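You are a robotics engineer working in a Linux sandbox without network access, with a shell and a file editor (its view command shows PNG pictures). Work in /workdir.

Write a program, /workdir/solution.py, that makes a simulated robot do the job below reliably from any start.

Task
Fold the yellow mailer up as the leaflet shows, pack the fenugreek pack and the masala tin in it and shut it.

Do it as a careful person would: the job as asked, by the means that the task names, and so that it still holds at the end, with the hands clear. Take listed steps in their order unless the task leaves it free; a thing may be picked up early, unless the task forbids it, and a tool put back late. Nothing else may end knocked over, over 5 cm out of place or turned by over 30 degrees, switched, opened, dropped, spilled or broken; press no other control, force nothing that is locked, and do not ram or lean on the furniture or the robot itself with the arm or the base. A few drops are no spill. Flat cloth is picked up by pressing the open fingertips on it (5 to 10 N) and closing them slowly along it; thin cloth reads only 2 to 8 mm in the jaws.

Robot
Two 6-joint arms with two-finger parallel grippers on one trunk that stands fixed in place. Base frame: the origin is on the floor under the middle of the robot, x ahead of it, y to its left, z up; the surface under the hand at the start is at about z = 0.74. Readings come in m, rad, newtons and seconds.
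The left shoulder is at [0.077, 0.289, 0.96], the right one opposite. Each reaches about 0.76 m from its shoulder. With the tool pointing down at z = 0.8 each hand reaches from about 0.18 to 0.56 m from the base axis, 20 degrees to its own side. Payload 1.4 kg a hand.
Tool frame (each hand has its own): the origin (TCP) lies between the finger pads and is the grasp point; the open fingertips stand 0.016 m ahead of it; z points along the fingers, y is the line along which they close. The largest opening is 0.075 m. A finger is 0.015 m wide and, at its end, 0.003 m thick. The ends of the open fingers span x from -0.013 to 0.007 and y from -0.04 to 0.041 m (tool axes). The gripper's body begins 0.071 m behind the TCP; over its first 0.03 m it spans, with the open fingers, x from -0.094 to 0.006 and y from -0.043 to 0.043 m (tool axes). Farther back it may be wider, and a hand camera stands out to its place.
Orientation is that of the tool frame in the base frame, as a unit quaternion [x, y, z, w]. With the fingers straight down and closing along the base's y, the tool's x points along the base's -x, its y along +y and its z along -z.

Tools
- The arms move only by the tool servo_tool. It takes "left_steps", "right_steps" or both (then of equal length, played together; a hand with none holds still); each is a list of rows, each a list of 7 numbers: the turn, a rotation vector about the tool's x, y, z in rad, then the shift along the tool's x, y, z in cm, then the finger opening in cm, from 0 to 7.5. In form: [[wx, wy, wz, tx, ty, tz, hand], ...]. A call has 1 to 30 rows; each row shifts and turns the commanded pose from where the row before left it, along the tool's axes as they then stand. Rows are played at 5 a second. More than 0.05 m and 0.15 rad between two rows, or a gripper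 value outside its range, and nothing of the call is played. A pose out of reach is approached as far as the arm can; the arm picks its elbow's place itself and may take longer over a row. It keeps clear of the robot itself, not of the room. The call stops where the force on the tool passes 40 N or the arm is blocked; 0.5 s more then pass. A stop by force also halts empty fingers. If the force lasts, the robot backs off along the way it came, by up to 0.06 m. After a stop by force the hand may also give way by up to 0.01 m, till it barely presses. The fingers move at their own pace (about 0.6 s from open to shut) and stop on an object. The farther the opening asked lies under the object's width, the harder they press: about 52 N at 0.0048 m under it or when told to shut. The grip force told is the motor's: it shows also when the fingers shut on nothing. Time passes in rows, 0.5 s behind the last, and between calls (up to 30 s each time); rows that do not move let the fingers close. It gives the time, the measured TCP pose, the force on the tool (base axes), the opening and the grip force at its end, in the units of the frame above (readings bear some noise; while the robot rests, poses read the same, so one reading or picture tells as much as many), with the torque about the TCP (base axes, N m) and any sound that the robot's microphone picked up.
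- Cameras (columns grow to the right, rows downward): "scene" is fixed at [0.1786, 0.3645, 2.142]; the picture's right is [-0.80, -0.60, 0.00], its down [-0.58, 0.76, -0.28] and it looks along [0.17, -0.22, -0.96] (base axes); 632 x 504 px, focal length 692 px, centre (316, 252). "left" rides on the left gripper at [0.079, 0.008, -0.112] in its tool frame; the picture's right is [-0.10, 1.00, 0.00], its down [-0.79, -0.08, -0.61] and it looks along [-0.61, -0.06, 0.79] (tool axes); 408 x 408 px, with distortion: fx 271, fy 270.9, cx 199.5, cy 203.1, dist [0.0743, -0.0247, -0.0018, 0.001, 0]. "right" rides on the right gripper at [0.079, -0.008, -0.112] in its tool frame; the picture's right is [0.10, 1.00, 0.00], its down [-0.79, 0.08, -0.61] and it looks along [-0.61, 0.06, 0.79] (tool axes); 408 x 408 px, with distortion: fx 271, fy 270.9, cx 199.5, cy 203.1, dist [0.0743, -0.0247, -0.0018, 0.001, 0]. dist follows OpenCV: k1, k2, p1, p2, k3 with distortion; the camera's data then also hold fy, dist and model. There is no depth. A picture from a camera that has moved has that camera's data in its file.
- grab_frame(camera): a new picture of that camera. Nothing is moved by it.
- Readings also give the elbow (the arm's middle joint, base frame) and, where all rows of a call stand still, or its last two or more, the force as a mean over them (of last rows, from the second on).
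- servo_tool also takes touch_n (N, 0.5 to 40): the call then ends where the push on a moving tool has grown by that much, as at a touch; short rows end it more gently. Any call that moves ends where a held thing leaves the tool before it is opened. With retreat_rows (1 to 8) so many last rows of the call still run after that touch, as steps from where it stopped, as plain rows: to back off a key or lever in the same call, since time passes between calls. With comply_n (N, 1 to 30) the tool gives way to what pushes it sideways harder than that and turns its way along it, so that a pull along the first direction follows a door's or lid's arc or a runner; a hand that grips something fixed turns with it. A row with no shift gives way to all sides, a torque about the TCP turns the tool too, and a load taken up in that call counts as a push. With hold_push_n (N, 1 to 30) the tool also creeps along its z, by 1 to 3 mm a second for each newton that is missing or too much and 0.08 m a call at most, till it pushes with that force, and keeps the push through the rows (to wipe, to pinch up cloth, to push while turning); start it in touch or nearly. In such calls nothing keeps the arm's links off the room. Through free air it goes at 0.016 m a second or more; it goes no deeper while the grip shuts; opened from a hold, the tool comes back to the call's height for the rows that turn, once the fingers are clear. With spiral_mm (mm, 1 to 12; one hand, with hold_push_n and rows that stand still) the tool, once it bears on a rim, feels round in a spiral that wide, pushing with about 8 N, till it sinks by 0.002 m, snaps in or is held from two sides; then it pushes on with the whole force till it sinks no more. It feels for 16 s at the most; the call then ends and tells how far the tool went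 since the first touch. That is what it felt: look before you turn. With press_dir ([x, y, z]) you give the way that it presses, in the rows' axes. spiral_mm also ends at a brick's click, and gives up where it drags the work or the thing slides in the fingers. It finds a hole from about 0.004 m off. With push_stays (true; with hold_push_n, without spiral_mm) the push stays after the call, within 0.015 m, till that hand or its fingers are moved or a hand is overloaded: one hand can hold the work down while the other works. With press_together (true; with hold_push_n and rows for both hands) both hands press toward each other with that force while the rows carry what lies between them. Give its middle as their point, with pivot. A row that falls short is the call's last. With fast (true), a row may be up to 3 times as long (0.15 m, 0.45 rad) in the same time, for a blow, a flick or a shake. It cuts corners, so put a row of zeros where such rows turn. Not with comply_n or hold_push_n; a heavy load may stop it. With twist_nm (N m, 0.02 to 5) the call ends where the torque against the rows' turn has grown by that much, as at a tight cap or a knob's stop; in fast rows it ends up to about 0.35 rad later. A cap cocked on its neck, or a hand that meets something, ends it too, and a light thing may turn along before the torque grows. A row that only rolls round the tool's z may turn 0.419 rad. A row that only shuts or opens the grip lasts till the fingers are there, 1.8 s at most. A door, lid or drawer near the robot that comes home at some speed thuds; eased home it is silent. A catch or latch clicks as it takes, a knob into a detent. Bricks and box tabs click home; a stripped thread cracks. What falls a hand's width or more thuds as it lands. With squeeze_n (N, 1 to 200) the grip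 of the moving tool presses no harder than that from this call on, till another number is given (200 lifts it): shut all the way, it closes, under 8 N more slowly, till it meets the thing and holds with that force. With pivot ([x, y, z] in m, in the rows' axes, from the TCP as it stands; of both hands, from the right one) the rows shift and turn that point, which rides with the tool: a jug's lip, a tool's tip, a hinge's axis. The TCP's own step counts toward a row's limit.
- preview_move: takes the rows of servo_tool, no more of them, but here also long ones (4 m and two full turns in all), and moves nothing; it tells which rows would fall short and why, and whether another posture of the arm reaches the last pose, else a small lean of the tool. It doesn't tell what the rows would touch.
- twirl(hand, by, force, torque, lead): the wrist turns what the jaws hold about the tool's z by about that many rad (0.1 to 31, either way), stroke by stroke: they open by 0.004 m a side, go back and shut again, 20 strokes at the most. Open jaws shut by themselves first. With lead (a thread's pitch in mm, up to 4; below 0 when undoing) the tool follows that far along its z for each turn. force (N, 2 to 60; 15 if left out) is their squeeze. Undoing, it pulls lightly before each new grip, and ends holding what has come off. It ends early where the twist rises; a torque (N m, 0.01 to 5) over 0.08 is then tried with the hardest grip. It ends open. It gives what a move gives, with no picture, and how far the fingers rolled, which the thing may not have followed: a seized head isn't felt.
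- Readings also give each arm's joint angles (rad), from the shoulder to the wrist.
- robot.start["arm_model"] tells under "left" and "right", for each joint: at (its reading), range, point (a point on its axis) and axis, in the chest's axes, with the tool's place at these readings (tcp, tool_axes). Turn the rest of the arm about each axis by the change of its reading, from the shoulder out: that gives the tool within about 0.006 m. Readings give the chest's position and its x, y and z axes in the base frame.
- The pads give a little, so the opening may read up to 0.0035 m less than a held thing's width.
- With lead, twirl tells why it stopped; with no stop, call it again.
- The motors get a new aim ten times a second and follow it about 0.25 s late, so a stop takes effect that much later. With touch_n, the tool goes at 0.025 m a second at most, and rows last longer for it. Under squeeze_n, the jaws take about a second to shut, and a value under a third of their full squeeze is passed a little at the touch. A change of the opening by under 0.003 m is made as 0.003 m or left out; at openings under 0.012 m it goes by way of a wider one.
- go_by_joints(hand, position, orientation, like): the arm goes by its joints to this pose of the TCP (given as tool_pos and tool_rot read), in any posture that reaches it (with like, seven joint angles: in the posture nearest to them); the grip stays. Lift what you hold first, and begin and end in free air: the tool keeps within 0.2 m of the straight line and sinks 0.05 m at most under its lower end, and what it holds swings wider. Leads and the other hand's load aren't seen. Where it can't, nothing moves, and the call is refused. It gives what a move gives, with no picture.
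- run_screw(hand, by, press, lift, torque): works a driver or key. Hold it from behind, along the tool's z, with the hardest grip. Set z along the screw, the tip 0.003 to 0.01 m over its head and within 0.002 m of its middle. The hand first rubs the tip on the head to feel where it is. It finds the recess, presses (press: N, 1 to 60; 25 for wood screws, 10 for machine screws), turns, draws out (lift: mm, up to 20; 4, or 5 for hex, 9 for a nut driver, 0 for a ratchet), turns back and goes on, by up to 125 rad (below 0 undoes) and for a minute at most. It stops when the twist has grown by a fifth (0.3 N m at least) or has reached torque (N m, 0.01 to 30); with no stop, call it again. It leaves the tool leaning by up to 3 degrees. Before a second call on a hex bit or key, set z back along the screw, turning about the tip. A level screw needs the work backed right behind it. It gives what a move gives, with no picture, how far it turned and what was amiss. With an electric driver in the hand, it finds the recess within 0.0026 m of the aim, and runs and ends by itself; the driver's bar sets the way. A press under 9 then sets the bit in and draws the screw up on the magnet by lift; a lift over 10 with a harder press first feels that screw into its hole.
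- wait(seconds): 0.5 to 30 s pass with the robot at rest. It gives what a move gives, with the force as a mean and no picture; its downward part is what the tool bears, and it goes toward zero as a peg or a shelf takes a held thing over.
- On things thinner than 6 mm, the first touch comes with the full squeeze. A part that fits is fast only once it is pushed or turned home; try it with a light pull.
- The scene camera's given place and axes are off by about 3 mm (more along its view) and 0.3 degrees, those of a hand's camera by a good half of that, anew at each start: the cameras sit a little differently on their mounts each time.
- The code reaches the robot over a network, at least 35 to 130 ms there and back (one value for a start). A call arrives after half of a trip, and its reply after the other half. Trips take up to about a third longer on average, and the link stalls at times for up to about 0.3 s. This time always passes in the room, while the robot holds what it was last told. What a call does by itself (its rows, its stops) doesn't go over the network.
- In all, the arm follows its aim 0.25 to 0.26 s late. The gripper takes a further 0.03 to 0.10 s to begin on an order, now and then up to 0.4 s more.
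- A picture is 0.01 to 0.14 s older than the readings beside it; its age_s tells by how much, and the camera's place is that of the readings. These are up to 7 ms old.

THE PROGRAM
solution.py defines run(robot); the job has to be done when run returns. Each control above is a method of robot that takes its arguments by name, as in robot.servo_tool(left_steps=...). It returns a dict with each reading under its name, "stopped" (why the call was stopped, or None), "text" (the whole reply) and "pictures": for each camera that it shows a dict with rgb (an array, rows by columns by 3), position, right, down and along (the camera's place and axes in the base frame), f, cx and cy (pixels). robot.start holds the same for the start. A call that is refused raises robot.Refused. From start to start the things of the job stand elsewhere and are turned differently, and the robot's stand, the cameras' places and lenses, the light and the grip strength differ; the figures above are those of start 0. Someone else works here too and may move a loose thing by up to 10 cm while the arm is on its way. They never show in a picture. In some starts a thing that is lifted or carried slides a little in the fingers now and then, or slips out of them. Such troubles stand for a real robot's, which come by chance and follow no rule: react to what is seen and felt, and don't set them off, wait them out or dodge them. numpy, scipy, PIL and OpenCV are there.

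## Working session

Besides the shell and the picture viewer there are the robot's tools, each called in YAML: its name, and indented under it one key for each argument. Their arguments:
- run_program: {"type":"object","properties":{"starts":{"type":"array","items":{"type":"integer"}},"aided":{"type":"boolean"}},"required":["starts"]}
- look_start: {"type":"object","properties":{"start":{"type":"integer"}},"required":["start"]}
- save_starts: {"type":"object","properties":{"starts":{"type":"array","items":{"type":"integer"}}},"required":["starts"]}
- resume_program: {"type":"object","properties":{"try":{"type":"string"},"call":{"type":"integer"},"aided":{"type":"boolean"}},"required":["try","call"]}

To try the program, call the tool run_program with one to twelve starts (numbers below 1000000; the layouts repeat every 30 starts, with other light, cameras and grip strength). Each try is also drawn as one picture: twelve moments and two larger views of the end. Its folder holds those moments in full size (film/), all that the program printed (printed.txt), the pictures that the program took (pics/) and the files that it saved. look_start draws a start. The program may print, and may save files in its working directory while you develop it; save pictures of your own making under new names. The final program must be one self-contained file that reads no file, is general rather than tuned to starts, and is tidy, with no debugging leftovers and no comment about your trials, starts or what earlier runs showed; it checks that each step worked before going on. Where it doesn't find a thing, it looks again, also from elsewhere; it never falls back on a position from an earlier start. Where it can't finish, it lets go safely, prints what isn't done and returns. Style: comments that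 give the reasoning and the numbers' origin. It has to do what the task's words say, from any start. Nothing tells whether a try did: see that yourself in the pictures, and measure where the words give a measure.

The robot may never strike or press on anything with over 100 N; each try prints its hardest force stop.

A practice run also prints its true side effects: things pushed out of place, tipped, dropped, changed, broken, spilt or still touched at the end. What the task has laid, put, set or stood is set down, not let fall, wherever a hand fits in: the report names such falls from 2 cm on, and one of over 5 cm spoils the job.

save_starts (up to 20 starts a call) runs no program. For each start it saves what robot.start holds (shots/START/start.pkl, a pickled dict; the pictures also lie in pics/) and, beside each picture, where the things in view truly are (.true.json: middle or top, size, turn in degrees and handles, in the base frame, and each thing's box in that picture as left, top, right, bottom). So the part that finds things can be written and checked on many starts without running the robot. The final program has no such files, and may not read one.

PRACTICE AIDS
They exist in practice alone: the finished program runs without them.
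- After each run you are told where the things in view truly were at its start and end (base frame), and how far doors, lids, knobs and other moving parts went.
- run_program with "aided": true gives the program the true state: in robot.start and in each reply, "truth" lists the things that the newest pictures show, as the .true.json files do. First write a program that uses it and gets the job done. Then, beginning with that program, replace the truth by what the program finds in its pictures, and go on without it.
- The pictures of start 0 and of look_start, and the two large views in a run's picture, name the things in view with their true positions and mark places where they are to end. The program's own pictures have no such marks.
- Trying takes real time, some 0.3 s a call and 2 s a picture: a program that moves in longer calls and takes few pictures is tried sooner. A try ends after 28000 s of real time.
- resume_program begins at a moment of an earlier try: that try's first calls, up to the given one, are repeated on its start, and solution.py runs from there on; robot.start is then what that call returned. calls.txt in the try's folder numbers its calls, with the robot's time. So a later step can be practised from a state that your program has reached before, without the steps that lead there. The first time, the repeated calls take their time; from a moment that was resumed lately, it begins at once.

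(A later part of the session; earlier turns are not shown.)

```bash
cd /workdir; cat src/d_sight.py; cat dev/d_aid.py dev/x_main.py dev/z_run.py; cat mk.sh dd.sh
```

```text
# ---------------------------------------------------------------- pictures
def project(picture, local):
    """Pixels of points given in the camera's axes."""
    x, y = np.moveaxis(local[..., :2] / np.maximum(local[..., 2:], 1e-3), -1, 0)
    if picture.get('dist') is not None:
        k1, k2, p1, p2, k3 = picture['dist']
        r2 = np.minimum(x * x + y * y, 1.6)
        gain = 1 + k1 * r2 + k2 * r2 ** 2 + k3 * r2 ** 3
        x, y = x * gain + 2 * p1 * x * y + p2 * (r2 + 2 * x * x), y * gain + p1 * (r2 + 2 * y * y) + 2 * p2 * x * y
    return np.stack([picture['f'] * x + picture['cx'], picture.get('fy', picture['f']) * y + picture['cy']], -1)


def sample(image, pixels):
    pixels = np.asarray(pixels, np.float32).reshape(-1, pixels.shape[-2], 2)
    return cv2.remap(image, pixels, None, cv2.INTER_LINEAR)


def disc(radius):
    return cv2.getStructuringElement(cv2.MORPH_ELLIPSE, (2 * radius + 1,) * 2)


def camera_pose(picture):
    axes = Rotation.from_matrix(np.array([picture[key] for key in ('right', 'down', 'along')]).T).as_matrix()
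    return frame(axes, np.array(picture['position']) * 1000)


def hand_parts(opening):
    """Convex pieces of the hand, each as its corners."""
    sections = finger_points(opening).reshape(2, len(FINGER), 4, 3)
    return [finger[i:i + 2].reshape(-1, 3) for finger in sections for i in range(len(FINGER) - 1)] \
        + list(CORNERS.reshape(len(BLOCKS), 8, 3))


class View:
    """A picture with its camera's pose; seen is 1 where neither arm is in the way."""

    def __init__(self, picture, hands, rider=None):
        self.picture, self.pose, self.rider = picture, camera_pose(picture), rider
        if rider:
            self.pose = rider.pose() @ shift(rider.seat) @ inverse(rider.read_pose) @ self.pose
        self.colour = cv2.GaussianBlur(picture['rgb'].astype(np.float32), (0, 0), 0.6)
        red, green, blue = np.moveaxis(self.colour, -1, 0)
        self.yellow = np.clip((np.minimum(red, green * 1.25) - blue) / (np.maximum(red, green) * 0.6 + 90), 0, 1)
        hidden = np.zeros(red.shape, np.uint8)
        for hand in hands:
            parts = [moved(hand.pose(), part) for part in hand_parts(hand.width)]
            if hand is rider:
                parts = parts[:-len(BLOCKS) + 1]
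                hidden[300:] = 1
            else:
                joints = hand.placed(hand.q)[1]
                ball = unit(lattice(-np.ones(3), np.ones(3), 0.7)) * 55
                parts += [np.vstack([a + ball, b + ball]) for a, b in zip(joints, joints[1:])]
            for part in parts:
                local = moved(inverse(self.pose), part)
                local = local[local[:, 2] > 15]
                if len(local):
                    cv2.fillConvexPoly(hidden, cv2.convexHull(project(picture, local).round().astype(np.int32)), 1)
        self.seen = 1 - cv2.dilate(hidden, disc(7 if rider else 4)).astype(np.float32)
        self.layers = np.dstack([self.yellow, np.log(red + green + 30), self.seen])
        self.pivot = (rider.pose() if rider else self.pose)[:3, 3]
        self.doubt = rider.spread() if rider else np.eye(6) / 1e6

    def pixels(self, points):
        return project(self.picture, moved(inverse(self.pose), points))


def fingertip(view, near):
    """Pixel of the dark point that juts up into a light patch of the picture, or None."""
    (x, y), zoom = near.round().astype(int), 4
    patch = cv2.resize(view.picture['rgb'][y - 16:y + 24, x - 16:x + 16, :2].mean(-1).astype(np.float32), None,
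                       fx=zoom, fy=zoom, interpolation=cv2.INTER_CUBIC)
    dark, light = np.percentile(patch, 3), np.median(patch[:20])
    mask = cv2.morphologyEx((patch < (dark + light) / 2).astype(np.uint8), cv2.MORPH_OPEN, np.ones((7, 7), np.uint8))
    labels = cv2.connectedComponents(mask)[1]
    rows, columns = np.nonzero(labels == np.bincount(labels[-1], minlength=2)[1:].argmax() + 1)
    if light - dark < 50 or not len(rows) or rows.min() < 2:
        return None
    return np.array([x - 16.5 + (columns[rows < rows.min() + 4 * zoom].mean() + 0.5) / zoom, y - 16.5 + rows.min() / zoom])


def seat_of(view):
    """How far a hand's camera sits from its given place (tool axes), by where it sees the open fingertips; or None."""
    hand = view.rider
    mount = inverse(hand.read_pose) @ camera_pose(view.picture)
    tips = np.array([(6.5, s * (hand.width / 2 + 1.5), 15.3) for s in (-1, 1)])

    def pixels(seat):
        return project(view.picture, moved(inverse(mount), tips - seat))

    found = [fingertip(view, near) for near in pixels(np.zeros(3))]
    if any(one is None for one in found):
        return None
    fit = least_squares(lambda seat: (pixels(seat) - found).ravel(), np.zeros(3))
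    return fit.x if abs(fit.fun).max() < 1.2 and abs(fit.x).max() < 7 else None


# ---------------------------------------------------------------- the table
CELL, FIRST_CELL = 4, np.array([100, -700])
CELLS = np.stack(np.meshgrid(np.arange(100, 900, CELL), np.arange(-700, 800, CELL), indexing='ij'), -1)


def from_above(view, image, height=0):
    return sample(image, view.pixels(flat(CELLS) + (TABLE + height) * Z))


def cell_of(points):
    index = np.round((points[..., :2] - FIRST_CELL) / CELL).astype(int)
    return tuple(np.moveaxis(np.clip(index, 0, np.array(CELLS.shape[:2]) - 1), -1, 0))


def footprint(outlines, place, shape=CELLS.shape[:2], first=FIRST_CELL):
    mask = np.zeros(shape, np.uint8)
    for outline in outlines:
        corners = (moved(lying(*place), flat(outline))[:, 1::-1] - first[::-1]) / CELL
        cv2.fillConvexPoly(mask, np.round(corners * 16).astype(np.int32), 1, shift=4)
    return mask


def best_match(image, outlines, holes, yaws):
    """(score, place) of the shape that is most like 1 in an image from above, with -1 in its holes and around it."""
    half, best = int(np.linalg.norm(np.vstack(outlines), axis=1).max() / CELL) + 5, (-1, None)
    image = np.pad(image, half)
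    for yaw in yaws:
        whole, hole = (footprint(shapes, (0, 0, yaw), (2 * half + 1,) * 2, np.full(2, -half * CELL)).astype(np.float32)
                       for shapes in (outlines, holes))
        inner = whole - hole
        around = cv2.dilate(whole, disc(3)) - inner
        pattern = (inner / inner.sum() - around / around.sum()) / 2
        _, score, _, (j, i) = cv2.minMaxLoc(cv2.matchTemplate(image, pattern, cv2.TM_CCORR))
        best = max(best, (score, (*CELLS[i, j], yaw)))
    return best[0], np.array(best[1], float)


def find_blank(view):
    yellow = from_above(view, (view.yellow * 5 - 1.5).clip(-1, 1) * view.seen)
    return best_match(yellow, list(OUTLINE.values()), [], range(-180, 180, 4))


def rectangle(length, width):
    return np.array([(-1, -1), (1, -1), (1, 1), (-1, 1)]) * (length, width) / 2


PACK, TIN = 'fenugreek pack', 'masala tin'
# Length, width and height; the white label's length and width; weights of log red, green and blue that pick out the colour.
ITEMS = {PACK: ((110, 54, 18), (92, 37), [(-1, 1, 0), (0, 2, -2)]), TIN: ((85, 52, 18), (68, 34), [(1, -2, 1), (1, 0, -1)])}
BOARD = 9


def hue(view, name):
    """1 where a picture has an item's colour, -1 where it has not."""
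    shade = np.log(view.colour + 10)
    light = (view.colour.min(-1) > 70) & (view.yellow < 0.2)
    grey = np.median(shade[light], axis=0) if light.any() else 0
    return (((shade - grey) @ np.float32(ITEMS[name][2]).T).min(-1) * 6 - 1).clip(-1, 1)


def find_item(view, name, foot=BOARD):
    size, label, _ = ITEMS[name]
    image = from_above(view, hue(view, name) * view.seen, foot + size[2])
    return best_match(image, [rectangle(*size[:2])], [rectangle(*label)], range(-90, 90, 6))


class Ground:
    """Where the table ends in front, where it is free, and how high the things on it may stand."""

    def __init__(self, view, box, items):
        blank = cv2.dilate(footprint(OUTLINE.values(), place_of(box)), disc(3))
        known = from_above(view, view.seen) > 0.99
        colour = cv2.GaussianBlur(np.log(from_above(view, view.colour) + 10), (0, 0), 1)
        tint = colour - np.median(colour[known & (cv2.dilate(blank, disc(6)) > blank)], axis=0)
        # The bare table changes only slowly in brightness, under soft shadows, and hardly at all in tint.
        busy = (np.hypot(*np.gradient(colour.mean(-1))) > 0.04) | (np.ptp(tint, axis=-1) > 0.25)
        plain = cv2.morphologyEx((known & ~busy) | blank, cv2.MORPH_OPEN, disc(3))
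        labels = cv2.connectedComponents(plain, connectivity=4)[1]
        free = labels == labels[cell_of(box[:3, 3])]
        bright = free & (tint.mean(-1) > -0.4)
        first = bright.argmax(0)
        columns = np.flatnonzero(bright.any(0) & known[np.maximum(first - 5, 0), range(len(first))])
        self.edge = min(np.percentile(np.r_[CELLS[first[columns], 0, 0], box[0, 3]], 30) - 8, box[0, 3] - 90)
        front = CELLS[..., 0] < self.edge + 25
        self.margin = cv2.distanceTransform((free | front).astype(np.uint8), cv2.DIST_L2, 3) * CELL
        things = cv2.morphologyEx((known & busy & ~free & ~front).astype(np.uint8), cv2.MORPH_CLOSE, disc(5))
        # The board with what lies on it stands 27 mm high, cloths and the leaflet's lower part up to 120 mm.
        low = np.min([np.linalg.norm(CELLS - place[:2], axis=-1) for place in items], 0) < 115
        self.height = cv2.dilate(cv2.morphologyEx(things, cv2.MORPH_OPEN, disc(3)) * np.where(low, 28, 120).astype(np.uint8), disc(2))

    def above(self, points):
        """How far points lie above the things on the table."""
        height = self.height[cell_of(points)]
        return np.where(height > 0, points[..., 2] - TABLE - height, 99)

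    def bears(self, box, angles):
        """Whether the box can lie there: its floor on the table and all of it clear of other things."""
        points = moved(box, cloud(angles)[::3])
        corners = moved(box, flat(OUTLINE['floor']))
        return (corners[..., 0].min(-1) > self.edge - 10) & (self.margin[cell_of(points)].min(-1) > 3)


# ---------------------------------------------------------------- fitting the box to pictures
SLOTS = [anticlockwise([(s * 94, t * 18), (s * 100, t * 18), (s * 100, t * 45), (s * 94, t * 45)])[::-1]
         for s in (1, -1) for t in (1, -1)]


def lineage(name):
    return [name] + lineage(PANELS[name][0]) if PANELS[name][0] else []


def edge_table():
    """Points on the panels' outlines, their outward normals, their panels and the panel joined there (-1: cut edge)."""
    rows = []
    for name, outline in [*OUTLINE.items(), *(('floor', slot) for slot in SLOTS)]:
        for point, normal in zip(*rim(outline, 5)):
            u, v = abs(point[0]), point[1]
            # The thumb notch and the locking tabs are not in the outlines.
            if (u < 12 and v < -120) or (u > 234 and 16 < abs(v) < 47):
                continue
            joined = [INDEX[to] for to in NAMES if to != name and outside(to, point + normal) < 0]
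            rows.append((point, normal, INDEX[name], (joined + [-1])[0] if outline is OUTLINE[name] else -1))
    return [np.array(column) for column in zip(*rows)]


EDGE_POINT, EDGE_NORMAL, EDGE_PANEL, EDGE_JOINED = edge_table()
RIDES_ON = np.array([[to in lineage(name) for to in NAMES] for name in NAMES])
CREASE_POINT, _, CREASE_AXIS = map(np.array, zip(*[crease(name) for name in NAMES[1:2] + NAMES[1:]]))


def first_hit(panels, eye, rays):
    """For each ray, the panel that it meets first (-1: none) and how far away."""
    far = np.full((len(NAMES) + 1, len(rays)), 1e6, np.float32)
    for i, name in enumerate(NAMES):
        start, way = moved(inverse(panels[i]), eye), rays @ panels[i, :3, :3]
        run = (HALF * np.sign(start[2]) - start[2]) / (way[:, 2] + 1e-9)
        far[i + 1] = np.where((run > 0) & (outside(name, start + way * run[:, None]) < 0), run, 2e6)
    return far.argmin(0) - 1, far.min(0)


class Fit:
    """The box's place, its creases' angles and the errors of the cameras' poses, fitted to the card's edges.
    x holds them in this order, the errors as a turn (degrees) about each view's pivot and a shift (mm)."""

    def __init__(self, views, place, angles, spreads):
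        self.views = views
        self.prior = np.r_[place, [angles.get(name, 0) for name in NAMES], np.zeros(6 * len(views))]
        self.weight = np.linalg.inv(block_diag(np.diag(np.square(spreads) + 1e-6), *(view.doubt for view in views)))
        self.x = self.prior.copy()

    def error(self, k):
        return slice(3 + len(NAMES) + 6 * k, 9 + len(NAMES) + 6 * k)

    def angles(self):
        return dict(zip(NAMES[1:], self.x[4:]))

    def panels(self):
        return lying(*self.x[:3]) @ folded(self.angles())

    def camera(self, k):
        view, error = self.views[k], self.x[self.error(k)]
        return shift(view.pivot + error[3:]) @ frame(from_rotvec(np.radians(error[:3]))) @ shift(-view.pivot) @ view.pose

    def edges(self, k, panels):
        """The edges that a view should show: their panels, their points on the face turned to the camera, the way
        out across them, and whether more card lies beyond."""
        view, camera = self.views[k], self.camera(k)
        eye, normals = camera[:3, 3], panels[:, :3, 2]
        face = np.sign(((eye - panels[:, :3, 3]) * normals).sum(1))
        spots = EDGE_POINT + np.outer(face[EDGE_PANEL], HALF * Z)
        rays = unit(carried(panels, EDGE_PANEL, spots) - eye)
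        local = rays @ camera[:3, :3]
        some = np.flatnonzero((local[:, 2] > 0.55) & (abs((rays * normals[EDGE_PANEL]).sum(1)) > 0.05)
                              & (sample(view.seen, project(view.picture, local)[None])[0] > 0.9))
        rays, own, joined = rays[some], EDGE_PANEL[some], EDGE_JOINED[some]
        outward = (panels[own, :3, :3] @ EDGE_NORMAL[some, :, None])[..., 0]
        across = unit(np.cross(np.cross(normals[own], outward), rays))
        across *= np.sign((across * outward).sum(1, keepdims=True))
        steps = np.array([-0.6, 1.2, 3])[:, None, None] / view.picture['f']
        inner, near, beyond = first_hit(panels, eye, (rays + across * steps).reshape(-1, 3))[0].reshape(3, -1)
        # Between panels that lie nearly parallel there is no step in the shading.
        alike = (beyond >= 0) & (abs((normals[own] * normals[beyond]).sum(1)) > cos(22))
        good = (inner == own) & ((near == beyond) | (near < 0)) & ~alike & ~((joined == beyond) & (joined > own))
        return own[good], spots[some][good], across[good], beyond[good] >= 0

    def measure(self, k, panels, edges, reach):
        """Where the picture has these edges (pixels outward), how clear they are there (0 to 1), and how many pixels
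        a millimetre in each direction makes."""
        view, back, (own, spots, across, inside) = self.views[k], inverse(self.camera(k)), edges
        points = carried(panels, own, spots)
        pixels, *nudged = project(view.picture, moved(back, points + np.vstack([np.zeros(3), np.eye(3)])[:, None]))
        rates = np.stack([one - pixels for one in nudged], 1)
        normal = unit((rates * across[..., None]).sum(1))
        steps = np.arange(-reach - 1.5, reach + 1.6, 0.5)
        yellow, shade, seen = np.moveaxis(sample(view.layers, pixels[:, None] + normal[:, None] * steps[:, None]), -1, 0)
        step = np.where(inside[:, None], abs(shade[:, :-4] - shade[:, 4:]) / 0.12 * (np.maximum(yellow[:, :-4], yellow[:, 4:]) > 0.3),
                        (yellow[:, :-4] - yellow[:, 4:]) / 0.2 * (yellow[:, 4:] < 0.45))
        step *= (seen[:, :-4] > 0.9) & (seen[:, 4:] > 0.9)
        before, here, after, steps = step[:, :-2], step[:, 1:-1], step[:, 2:], steps[3:-3]
        peaks = np.where((here >= before) & (here >= after), np.minimum(here, 1.5 + 0.1 * here), 0)
        rows, best = np.arange(len(own)), (peaks * np.exp(-0.5 * (steps / reach) ** 2)).argmax(1)
        a, b, c = before[rows, best], here[rows, best], after[rows, best]
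        found = steps[best] + 0.5 * np.clip(0.5 * (a - c) / np.minimum(a - 2 * b + c, -1e-6), -1, 1)
        return found, np.clip(peaks[rows, best] * 1.6 - 0.6, 0, 1), (rates * normal[:, None]).sum(-1), points

    def slopes(self, k, panels, own, rate, points):
        """How many pixels outward each edge point moves for each entry of x."""
        slopes, moment = np.zeros((len(own), len(self.x))), np.cross(points, rate)
        hinges, axes = carried(panels, np.arange(len(NAMES)), CREASE_POINT), (panels[:, :3, :3] @ CREASE_AXIS[..., None])[..., 0]
        slopes[:, :2] = rate[:, :2]
        slopes[:, 2] = np.radians(np.cross(points - panels[0, :3, 3], rate)[:, 2])
        slopes[:, 3:3 + len(NAMES)] = np.radians(moment @ axes.T - rate @ np.cross(axes, hinges).T) * RIDES_ON[own]
        slopes[:, self.error(k)] = -np.c_[np.radians(np.cross(points - self.views[k].pivot, rate)), rate]
        return slopes

    def refine(self, reaches):
        """Draw the model's edges onto the pictures', searching less far each time."""
        for turn_, reach in enumerate(reaches):
            panels = self.panels()
            if turn_ % 2 == 0:
                shown = [self.edges(k, panels) for k in range(len(self.views))]
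            rows = []
            for k, edges in enumerate(shown):
                if len(edges[0]):
                    found, clear, rate, points = self.measure(k, panels, edges, reach)
                    # The card's outline is known to about half a millimetre, a picture's edge to a third of a pixel.
                    noise = np.hypot(max(0.35, reach / 6), np.linalg.norm(rate, axis=1) * 0.5) * np.where(edges[3], 1.5, 1)
                    rows.append((self.slopes(k, panels, edges[0], rate, points), found, clear, noise, np.full(len(found), k), edges[0]))
            if not rows:
                raise Trouble('the box is out of sight')
            slopes, found, clear, noise, self.view_of, self.panel_of = map(np.concatenate, zip(*rows))
            change = np.zeros(len(self.x))
            for slack in (4, 2, 1.5, 1.5):
                # Neighbouring points share their errors, so that some six of them count as one.
                trust = clear / (1 + ((found - slopes @ change) / noise / slack) ** 2) / noise ** 2 / 6
                self.sureness = slopes.T @ (slopes * trust[:, None]) + self.weight
                change = np.linalg.solve(self.sureness, slopes.T @ (trust * found) + self.weight @ (self.prior - self.x))
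            self.x = self.x + change
            self.miss = found - slopes @ change
            self.met = clear * (abs(self.miss) < 1 + 1.5 * noise)
        return self
# ---- development stand-in for the sight layer: box pose and angles from the truth
import sys,os,glob,pickle; sys.path.insert(0,'/workdir')
sys.path.insert(0,'/workdir/dev')
import card as _card, vis0 as _vis
np.set_printoptions(precision=1,suppress=True,linewidth=170)
_out=open('out.txt','w'); LOG=[]
def note(*a): print(*[x for x in a if x is not None],file=_out,flush=True)
def _short(n): return ''.join(w[0] for w in n.split()).upper()
def _old(n): return {'flap':'TF','floor':'B'}.get(n,_short(n.replace('wing','lid wing')))
class Spy:
    def __init__(s,robot): s.r=robot; s.start=robot.start; s.Refused=robot.Refused; s.n=0; s.ang={}; s.things={}; s.box=None; s.tilt=None; s.take(robot.start); s.last=robot.start
    def take(s,r):
        for t in r.get('truth',[]):
            k=t['name'].replace('yellow mailer ','').replace('lid wing','wing').replace('tuck ',''); s.things[k]=t
            if 'now' in t: s.ang[k]=t['now']
            if k=='yellow mailer': s.box=lying(t['centre'][0]*1000,t['centre'][1]*1000,t['yaw']); s.tilt=t.get('tilt'); s.z=t['centre'][2]*1000
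    def __getattr__(s,k):
        def call(**kw):
            r=getattr(s.r,k)(**kw); s.n+=1; s.take(r)
            if k=='grab_frame': LOG.append((s.n,kw['camera'],{a:b for a,b in s.last.items() if a!='pictures'},r,dict(s.ang),s.box))
            else:
                s.last=r; extra=[l for l in r['text'].split('\n') if not l.startswith(('t:','left_','right_','left joints','right joints','chest','stops so'))]
                if extra or r['stopped']: note(s.n,'!!',extra)
            return r
        return call
def dryview(st):
    pic=dict(st['pictures']['scene']); v=View(pic,[Hand(h,st) for h in SIDES]); box=lying(*find_blank(v)[1])
    m=cv2.dilate((v.seen<.5).astype(np.uint8),disc(6))>0; ring=v.pixels(moved(box,np.array([(-200,180,0),(200,180,0),(-160,290,0),(160,290,0),(-210,110,0),(210,110,0.)])))
    pic['rgb']=pic['rgb'].copy(); pic['rgb'][m&(v.yellow<.4)]=np.median(sample(pic['rgb'],ring[None])[0],0)
    v=View(pic,[]); v.yellow=View(st['pictures']['scene'],[]).yellow; return v
class Sight(Rig):
    loud=True; said={}
    def keep(s):
        os.makedirs('st',exist_ok=True); d={k:v for k,v in s.__dict__.items() if k not in('robot','hands','ground')}
        if getattr(s,'dry',0): return
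        if s.ground is not None and not os.path.exists('ground.pkl'+str(id(s.ground))): open('ground.pkl'+str(id(s.ground)),'w'); pickle.dump(s.ground.__dict__,open('st/ground.pkl','wb'))
        pickle.dump((d,{h:v.__dict__ for h,v in s.hands.items()},(s.robot.ang,s.robot.things)),open('st/%d.pkl'%s.robot.n,'wb'))
    def load(s,run,call,start='*'):
        d,hs,(a,t)=pickle.load(open(glob.glob('/workdir/runs/%03d_start%s'%(run,start))[0]+'/st/%d.pkl'%call,'rb')); s.__dict__.update(d)
        s.ground=Ground.__new__(Ground); s.ground.__dict__.update(pickle.load(open(glob.glob('/workdir/runs/%03d_start%s'%(run,start))[0]+'/st/ground.pkl','rb')))
        for h in hs: s.hands[h].__dict__.update(hs[h])
        s.robot.ang=dict(a); s.robot.things=t; s.robot.n=call; s.robot.box=s.box; s.robot.take(s.robot.start); s.said={}
    def tell(s,P): z=-P[:3,2]; return '[%.0f %.0f %.0f h%.0f l%.0f,%.0f]'%(*moved(P,TIP),np.degrees(np.arctan2(P[1,0],P[0,0])),np.degrees(np.arcsin(z[0])),np.degrees(np.arcsin(z[1])))
    def news(s):
        r=s.robot; o=[]; d=place_of(inverse(s.box)@r.box)
        if abs(d).max()>1.6: o.append('B(%.0f %.0f %.0f)'%tuple(d))
        if getattr(r,'tilt',None): o.append('tilt%s'%r.tilt)
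        ch={k:v for k,v in r.ang.items() if abs(v-s.said.get(k,0))>1.5}; s.said={**s.said,**ch}
        return ' '.join(o+['%s=%.0f'%(_old(k),v) for k,v in ch.items()])
    fine=0; snap=()
    def move(s,hand,stops,*a,**k):
        if s.fine and len(stops)>4 and not getattr(s,'dry',0):
            for i in range(0,len(stops),s.fine):
                s.move(hand,stops[i:i+s.fine],*a,**{**k,'hold':0})
                for c in s.snap: s.robot.grab_frame(camera=hand.side if c=='w' else c)
            return
        try: super().move(hand,stops,*a,**k)
        finally:
            s.keep(); n=s.news()
            if (s.loud and not getattr(s,'dry',0)) or ('=' in n and not getattr(s,'quiet',0)): note(s.robot.n,hand.side[0],'%.0f %.0f %.0f'%tuple(moved(s.at(hand),TIP)),'F %.0f %.0f %.0f'%tuple(hand.force@s.box[:3,:3]),'w%.0f'%hand.width,n)
    def travel(s,hand,*a,**k): n=s.robot.n; super().travel(hand,*a,**k); s.keep()
    def route(s,hand,end,opening):
        try: return super().route(hand,end,opening)
        except Trouble:
            th=moved(s.box,cloud(s.angles)); th=th[th[:,2]>TABLE+4]
            for q,w in((hand.goal,hand.opening),(end,opening)):
                P,pt=hand.placed(q); loc=moved(inverse(P),th)
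                note(' route',s.tell(inverse(s.box)@P),'room %.0f body %.0f finger %.0f links %.0f trunk %.0f joint %.0f arms %.0f'%(s.room(hand,q,th,w),body_gap(loc).min(),finger_gap(loc,w).min(),cKDTree(th).query(bones(pt)[6:])[0].min()-40,trunk_gap(P)+15,np.minimum(q-LOW,HIGH-q).min()*300,arms_gap(hand.side,q,s.hands[other(hand.side)].q)))
            raise
    def wait(s,t): super().wait(t); s.keep()
    def view(s,camera):
        pic=s.robot.grab_frame(camera=camera)['pictures'][camera]
        if pic is None: return dryview(s.robot.start) if camera=='scene' else None
        LOG[-1]+=({h:dict(v.__dict__) for h,v in s.hands.items()},s.box,dict(s.angles))
        return View(pic,s.hands.values(),s.hands.get(camera))
    def survey(s):
        s.view('scene')
        if getattr(s,'dry',0): s.robot.box=s.box; s.robot.ang.update(s.angles)
        n=s.news(); s.box=s.robot.box; s.angles={k:v for k,v in s.robot.ang.items()}
        for h in s.hands.values(): s.look(h,True)
        s.keep(); note(s.robot.n,'== t=%.0f'%s.robot.last['t'],place_of(s.box),n)
    def look(s,hand,far=False):
        v=s.view(hand.side)
        if v is None: return
        s.box=s.robot.box; first=not hand.seats
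        if hand.width>60:
            e=seat_of(v)
            if e is not None: hand.seats.append(e); hand.seat=np.median(hand.seats,axis=0); v=View(v.picture,s.hands.values(),hand)
        f=Fit([v],place_of(s.box),s.robot.ang,[.5,.5,.4]+[.5]*len(NAMES))
        try: f.refine((40,30)*first+(24,16,10,6,4,3,2,2))
        except Trouble: note('look: nothing'); return
        e=f.error(0); C=np.linalg.inv(f.sureness)[e,e]
        if f.met.mean()>.4: hand.learn(f.x[e],C); s.keep()
        if first or f.met.mean()<.5 or abs(f.x[e][3:]).max()>6: note(s.robot.n,'look',hand.side[0],f.x[e],'%.2f of %d'%(f.met.mean(),len(f.met)),hand.seat if first else None)
    def play(s,hand,rows,*a,**k):
        super().play(hand,rows,*a,**k)
        if getattr(s,'hist',None) is not None: s.hist.append(((hand.goal-hand.q)@levers(hand.side,hand.q,TIP)@s.box[:3,:3]*1000).round().astype(int).tolist())
    def settle(s,hand,*a,**k):
        s.hist=[((hand.goal-hand.q)@levers(hand.side,hand.q,TIP)@s.box[:3,:3]*1000).round().astype(int).tolist()]; super().settle(hand,*a,**k)
        if len(s.hist)>2: note(s.robot.n,'settle',str(s.hist).replace(' ',''))
        s.hist=None
def which(g):
    from util import load
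    p=[t for t in g.robot.start['truth'] if t['name']=='yellow mailer'][0]['centre'] if g.robot.start['truth'] else None
    return int(sys.argv[1]) if p is None else min(range(30),key=lambda s:min([np.linalg.norm(np.subtract(t['centre'],p)) for t in __import__('json').load(open(glob.glob('/workdir/shots/%d/pics/*scene.true.json'%s)[0]))['things'] if t['name']=='yellow mailer']+[9]))
DRY={'back wall not lifted':{BACK:22},'front wall not lifted':{FRONT:33},'front wall not up':{FRONT:84},'lid not lifted':{BACK:48},
 'back wall not up':{BACK:86},'left front ear not in':{'left front ear':82,FRONT:70},'right front ear not in':{'right front ear':82},
 'left back ear not in':{'left back ear':82,BACK:70},'right back ear not in':{'right back ear':82,BACK:65},
 'right wall not locked':{'right outer wall':90,'right wall top':90,'right inner wall':90,'right front ear':90,'right back ear':90},
 'left wall not locked':{'left outer wall':90,'left wall top':90,'left inner wall':90,'left front ear':90,'left back ear':90}}
def attempt(g,what,act,i):
    g.loud='locked' in what
    act(i)
    if getattr(g,'dry',0): g.angles.update(DRY[what]); g.robot.ang.update(g.angles)
Job.attempt=attempt
def main(g):
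    g.loud=False
    g.get_bearings()
    if getattr(g,'dry',0): g.box=lying(*find_blank(View(g.robot.start['pictures']['scene'],[Hand(h,g.robot.start) for h in SIDES]))[1])
    g.raise_walls(); g.fold_ears(); g.lock_sides()
def run(robot):
    g=Job(Spy(robot))
    try: main(g)
    except Trouble as e: note('TROUBLE',e); g.keep()
    finally: pickle.dump((robot.start,LOG),open('log.pkl','wb'))
cd /workdir; cat src/a_*.py src/b_*.py src/c_*.py src/d_*.py dev/d_aid.py src/e_*.py dev/z_run.py dev/x.py > solution.py; python3 dev/dry.py "$@" 2>&1 | grep -v '^ *[~^]' | tail -n ${N:-14}
cd /workdir; cat src/a_*.py src/b_*.py src/c_*.py src/d_*.py dev/d_aid.py src/e_*.py dev/z_run.py dev/x.py > solution.py
export OMP_NUM_THREADS=1 OPENBLAS_NUM_THREADS=1
echo "$@" | tr ' ' '\n' | xargs -P2 -I{} sh -c 'python3 dev/dry.py {} > /tmp/dry_{}.txt 2>&1'
for s in "$@"; do echo "#$s $(python3 dev/brief.py /tmp/dry_$s.txt)"; done
```

View /workdir/v/a.png

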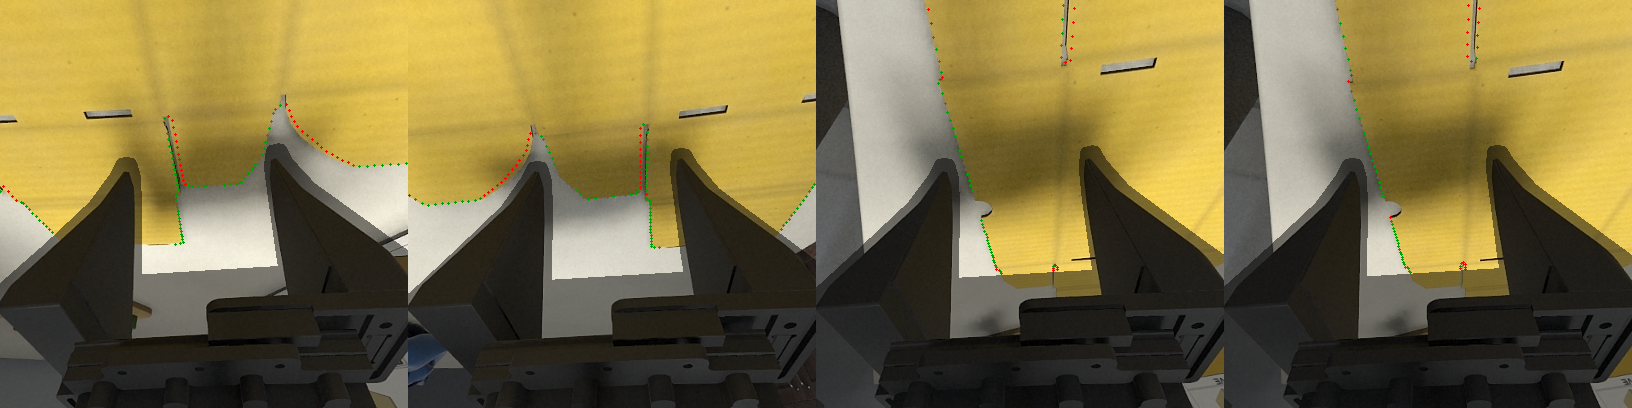

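```bash
cd /workdir; ls runs | tail -12; cat dev/lab.py; cat dev/dry.py; cat runs/072_start19/out.txt | cut -c1-170 | head -120
```

```text
070_start19
071_start0
071_start10
071_start21
071_start3
071_start5
071_start8
072_start0
072_start10
072_start19
072_start5
072_start8
import sys,time,pickle,glob,os; sys.path[:0]=['/workdir/dev','/workdir']
exec(''.join(open('/workdir/src/'+f).read() for f in('a_geometry.py','b_ways.py','c_motion.py','d_sight.py')))
np.set_printoptions(precision=1,suppress=True,linewidth=170)
def logs(run,start='*'): return pickle.load(open(glob.glob('/workdir/runs/%03d_start%s'%(run,start))[0]+'/log.pkl','rb'))[1]
def mkview(l,raw=False,seat=None):
    n,c,rd,r,ang,box=l[:6]; H={h:Hand(h,rd) for h in SIDES}
    if len(l)>6:
        for h in H:
            for k in('seat',) if raw else l[6][h]: H[h].__dict__[k]=l[6][h][k]
    if seat is not None and c in H: H[c].seat=seat[c]
    return View(r['pictures'][c],H.values(),H.get(c))
def draw(f,k,zoom=1,crop=None):
    v=f.views[k]; P=f.panels(); own,spots,across,inside=f.edges(k,P); im=v.picture['rgb'][...,::-1].copy(); im=(255*(im/255.)**.8).astype(np.uint8); im[v.seen<.5]//=2
    q=project(v.picture,moved(inverse(f.camera(k)),carried(P,own,spots))); o=np.zeros(2)
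    if not v.rider:
        c=project(v.picture,moved(inverse(f.camera(k)),P[0,:3,3]+(30,0,30))); zoom=408/(v.picture['f']/np.linalg.norm(P[0,:3,3]-v.pose[:3,3])*560); o=204-c*zoom
    elif zoom!=1: o=204-q.mean(0)*zoom
    im=cv2.warpAffine(im,np.array([[zoom,0,o[0]],[0,zoom,o[1]]],float),(408,408),flags=cv2.INTER_CUBIC)
    if len(own):
        found,clear,_,_=f.measure(k,P,(own,spots,across,inside),2)
        for p,a,b,i in zip(q*zoom+o,found,clear,inside): cv2.circle(im,tuple(p.round().astype(int).tolist()),1,((255,0,0) if i else (0,160,0)) if b>.5 and abs(a)<1.5 else (0,0,255),-1)
    return im
def sheet(ims,nc=4):
    ims=list(ims)
    while len(ims)%nc and len(ims)>nc: ims.append(ims[0]*0)
    cv2.imwrite('/workdir/v/a.png',np.vstack([np.hstack(ims[k:k+nc]) for k in range(0,len(ims),nc)]))
# dry run: an ideal robot; the card does not move
import sys,os,pickle,runpy,glob,time,numpy as np
os.makedirs('/tmp/dry%s'%sys.argv[1:2][0:1].__repr__().strip("[]'"),exist_ok=True); os.chdir('/tmp/dry%s'%sys.argv[1:2].__repr__().strip("[]'")); sys.path.insert(0,'/workdir')
from util import load
G=runpy.run_path('/workdir/solution.py'); st,tr=load(int(sys.argv[1]) if len(sys.argv)>1 else 19); st['truth']=[]
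class Rb:
    start=st; Refused=Exception; T=0
    def servo_tool(s,**k): s.T+=.2*len(k.get('left_steps') or k.get('right_steps'))+.7; return dict(st,t=s.T,stopped=None,text='t:')
    def wait(s,seconds): s.T+=seconds; return dict(st,t=s.T,stopped=None,text='t:')
    def grab_frame(s,camera): return {'pictures':{camera:None}}
def heard(s,r):
    for h in s.hands.values(): h.q=h.goal; h.read_pose=G['forward'](h.side,h.q)[0]; h.width=max(h.opening,3)
G['Rig'].heard=heard; G['Sight'].loud=False; G['Sight'].dry=True; rb=Rb(); t=time.time(); g=G['Job'](G['Spy'](rb))
try: G['main'](g); ok='dry ok'
except G['Trouble'] as e: ok='TROUBLE %s'%e
print(''.join(l for l in open('out.txt') if '==' not in l and ' F ' not in l),end=''); print(ok,'%.0f s sim, %.0f s cpu'%(rb.T,time.time()-t))
9 look l [ 0.3 -0.7  0.6 -1.6  1.1  0.2] 0.92 of 338 [-1.8 -0.2  2.6]
10 look r [ 1.1  0.2 -1.9 -4.1  1.8  4.8] 0.93 of 296 [ 2.5 -0.2 -1.1]
10 == t=18 [354.  83. -92.] B(-3 6 -0)
-- back wall not lifted 0
plan 2.00 left room 44 [-113 84 14 h176 l-12,-19]
plan 2.00 right room 26 [113 82 18 h6 l12,-27]
 tilt 58 engaged 71.1 (22, 14)
18 r 113 66 28 F -2 2 10 w53 BW=2 RBE=3
24 == t=44 [355.  82. -91.] 
-- back wall not lifted 1
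plan 2.00 left room 44 [-113 84 14 h176 l-12,-19]
plan 2.00 left room 26 [113 82 18 h174 l-12,-27]
31 l 112 87 0 F 2 1 8 w75 tilt2 RBE=-0
33 l 109 86 -6 F 0 -4 27 w67 BW=-0
 tilt 58 engaged 67.4 (24, 17)
34 l 112 63 21 F 2 2 8 w53 B(-3 -1 -1) RBE=3
41 == t=81 [354.  85. -92.] B(-3 -1 -1)
-- back wall not lifted 2
plan 2.00 left room 44 [-113 84 14 h176 l-12,-19]
plan 2.00 right room 26 [113 82 18 h6 l12,-27]
46 settle [[3,0,-3],[0,0,2],[-1,1,1]]
 tilt 58 engaged 69.0 (20, 12)
50 r 113 68 26 F -1 3 9 w54 B(2 -2 1) BW=3
57 == t=110 [352.  83. -91.] B(2 -2 1)
-- back wall not lifted 3
plan 2.00 left room 44 [-113 84 14 h176 l-12,-19]
plan 1.99 right room 26 [113 82 18 h6 l12,-27]
64 settle [[-1,5,2],[-1,0,2],[1,1,2],[0,-2,-1],[2,-1,-1]]
 tilt 58 engaged 71.2 (25, 15)
68 r 113 67 27 F -2 2 10 w54 B(0 -2 -1) BW=5 RBE=5
74 == t=140 [350.  83. -92.] B(0 -2 -1)
-- back wall not lifted 4
plan 2.00 left room 44 [-113 83 14 h176 l-12,-20]
plan 1.91 right room 27 [113 81 19 h6 l12,-28]
80 settle [[1,1,-1],[1,-2,0],[1,-1,0],[1,-1,0]]
 tilt 58 engaged 72.2 (22, 14)
84 r 113 68 27 F -1 2 9 w55 B(1 -2 -0) L=-2
90 == t=169 [348.  82. -92.] B(1 -2 -0)
-- back wall not lifted 5
plan 2.00 left room 44 [-113 83 14 h176 l-12,-20]
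plan 1.87 right room 27 [113 81 19 h6 l12,-28]
97 settle [[3,-1,-2],[-3,3,4],[-2,2,3],[1,2,2],[-1,1,2]]
 tilt 58 engaged 69.0 (24, 17)
101 r 112 69 27 F -1 4 10 w56 B(1 -5 -0) BW=62
102 r 112 72 33 F 1 2 1 w62 B(1 -5 -0) BW=19
107 == t=194 [343.  81. -92.] B(1 -5 -0)
-- front wall not lifted 0
drag [343.  81. -92.] [360. 120. -92.]
116 == t=210 [367. 125. -93.] B(-5 7 -1)
plan 1.58 left room 32 [-60 -87 14 h-176 l-12,19]
plan 1.58 left room 32 [-60 -87 14 h-176 l-12,19]
123 settle [[0,4,2],[1,1,2],[0,2,2],[0,-1,0]]
 tilt 42 engaged 67.4 (22, 14)
133 == t=242 [365. 125. -93.] B(0 -2 0)
-- front wall not lifted 1
plan 1.60 left room 32 [-60 -87 14 h-176 l-12,19]
plan 0.91 left room 32 [35 -86 16 h-170 l-24,22]
139 !! ["left hand out of reach, approached as far as the arm can: row 2 (row 2: the arm would meet the robot's body; short by 0.016 m and 0.052 rad)"]
TROUBLE the left arm was stopped: None
147 == t=267 [365. 125. -93.] 
-- lid not lifted 0
plan 1.01 right room 11 [-158 -25 1 h-30 l-0,-10] [138 199 26 h-90 l65,-0]
154 r 132 47 140 F 1 5 -2 w0 B(7 -49 -16) tilt11 LFE=4 LOW=5 BW=53 LWT=6 RLW=7 L=4
156 r 171 174 94 F 0 -2 -2 w0 B(10 -49 -15) LFE=1 LOW=0 BW=23 LWT=2 RLW=1 L=0
162 == t=300 [ 316.  119. -108.] B(9 -49 -15)
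-- front wall not lifted 2
drag [ 316.  119. -108.] [ 380.  120. -108.]
167 l -30 86 -0 F 1 -8 12 w0 B(-16 69 -3) BW=20
172 == t=318 [ 387.  113. -111.] B(4 9 -3)
plan 1.91 right room 32 [60 -87 14 h-4 l12,19]
plan 1.13 right room 23 [35 -85 18 h-12 l24,25]
179 settle [[4,5,-15],[-2,2,3],[-2,0,3],[-1,0,2],[0,0,0]]
 tilt 58 engaged 67.3 (20, 12)
189 == t=346 [ 387.  113. -111.] 
-- front wall not lifted 3
plan 1.90 right room 32 [60 -87 14 h-4 l12,19]
plan 1.13 right room 23 [35 -85 18 h-12 l24,25]
195 settle [[3,6,-13],[-2,-1,1],[2,-1,0],[0,0,0]]
 tilt 58 engaged 68.8 (25, 15)
205 == t=371 [ 385.  113. -111.] B(1 -2 -0)
-- front wall not lifted 4
plan 1.86 right room 32 [60 -87 14 h-4 l12,19]
plan 1.08 right room 23 [35 -85 18 h-12 l24,25]
 tilt 58 engaged 67.8 (22, 14)
213 r 38 -72 26 F 3 -3 16 w55 B(0 -3 -0) FW=2
219 == t=394 [ 383.  114. -111.] B(-0 -2 -0)
-- front wall not lifted 5
plan 1.81 right room 31 [60 -87 14 h-4 l12,19]
plan 1.03 right room 23 [35 -85 18 h-12 l24,25]
226 settle [[4,3,-14],[-2,3,3],[-1,-2,2],[-1,0,2],[0,0,1]]
 tilt 58 engaged 68.6 (24, 17)
230 r 41 -78 28 F 5 -4 15 w58 FW=60
231 r 39 -79 34 F -2 1 0 w65 FW=26
237 == t=421 [ 383.  113. -111.] 
-- front wall not lifted 6
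plan 2.00 right room 31 [60 -82 20 h-6 l12,29]
plan 1.39 right room 25 [60 -79 24 h-15 l24,34]
244 settle [[2,7,-15],[-5,5,5],[0,-1,2],[1,-2,0],[0,-2,0]]
 tilt 58 engaged 70.5 (20, 12)
248 r 68 -72 27 F 4 -4 15 w58 B(0 2 -0) FW=63
249 r 65 -73 34 F 1 -1 -0 w65 B(-0 3 -0) FW=28
254 == t=445 [ 387.  112. -111.] B(-0 4 -0)
-- front wall not lifted 7
plan 2.00 right room 31 [60 -81 21 h-6 l12,30]
plan 1.40 right room 25 [60 -78 25 h-15 l24,35]
 tilt 58 engaged 71.2 (25, 15)
262 r 62 -72 27 F 2 -3 18 w58 B(0 2 -0) FW=64
263 r 61 -72 34 F -3 1 -1 w66 B(-0 3 1) FW=30
268 == t=466 [ 390.  111. -110.] B(-0 3 1)
-- front wall not up 0
plan 1.31 right room 7 [-11 -106 18 h6 l30,-9]
272 r 17 -84 22 F 4 -2 2 w0 B(7 25 6) FW=22
TROUBLE the jaws shut on nothing
279 == t=482 [ 409.   93. -103.] B(10 24 7)
-- front wall not lifted 8
plan 1.55 right room 28 [60 -82 19 h-12 l24,25]
plan 1.02 right room 21 [60 -80 24 h-22 l34,29]
286 settle [[-7,0,4],[-2,1,4],[0,0,4],[-1,-1,4],[0,0,3]]
 tilt 58 engaged 72.4 (22, 14)
290 r 64 -70 27 F 1 -4 19 w58 B(-5 4 0) FW=65
```

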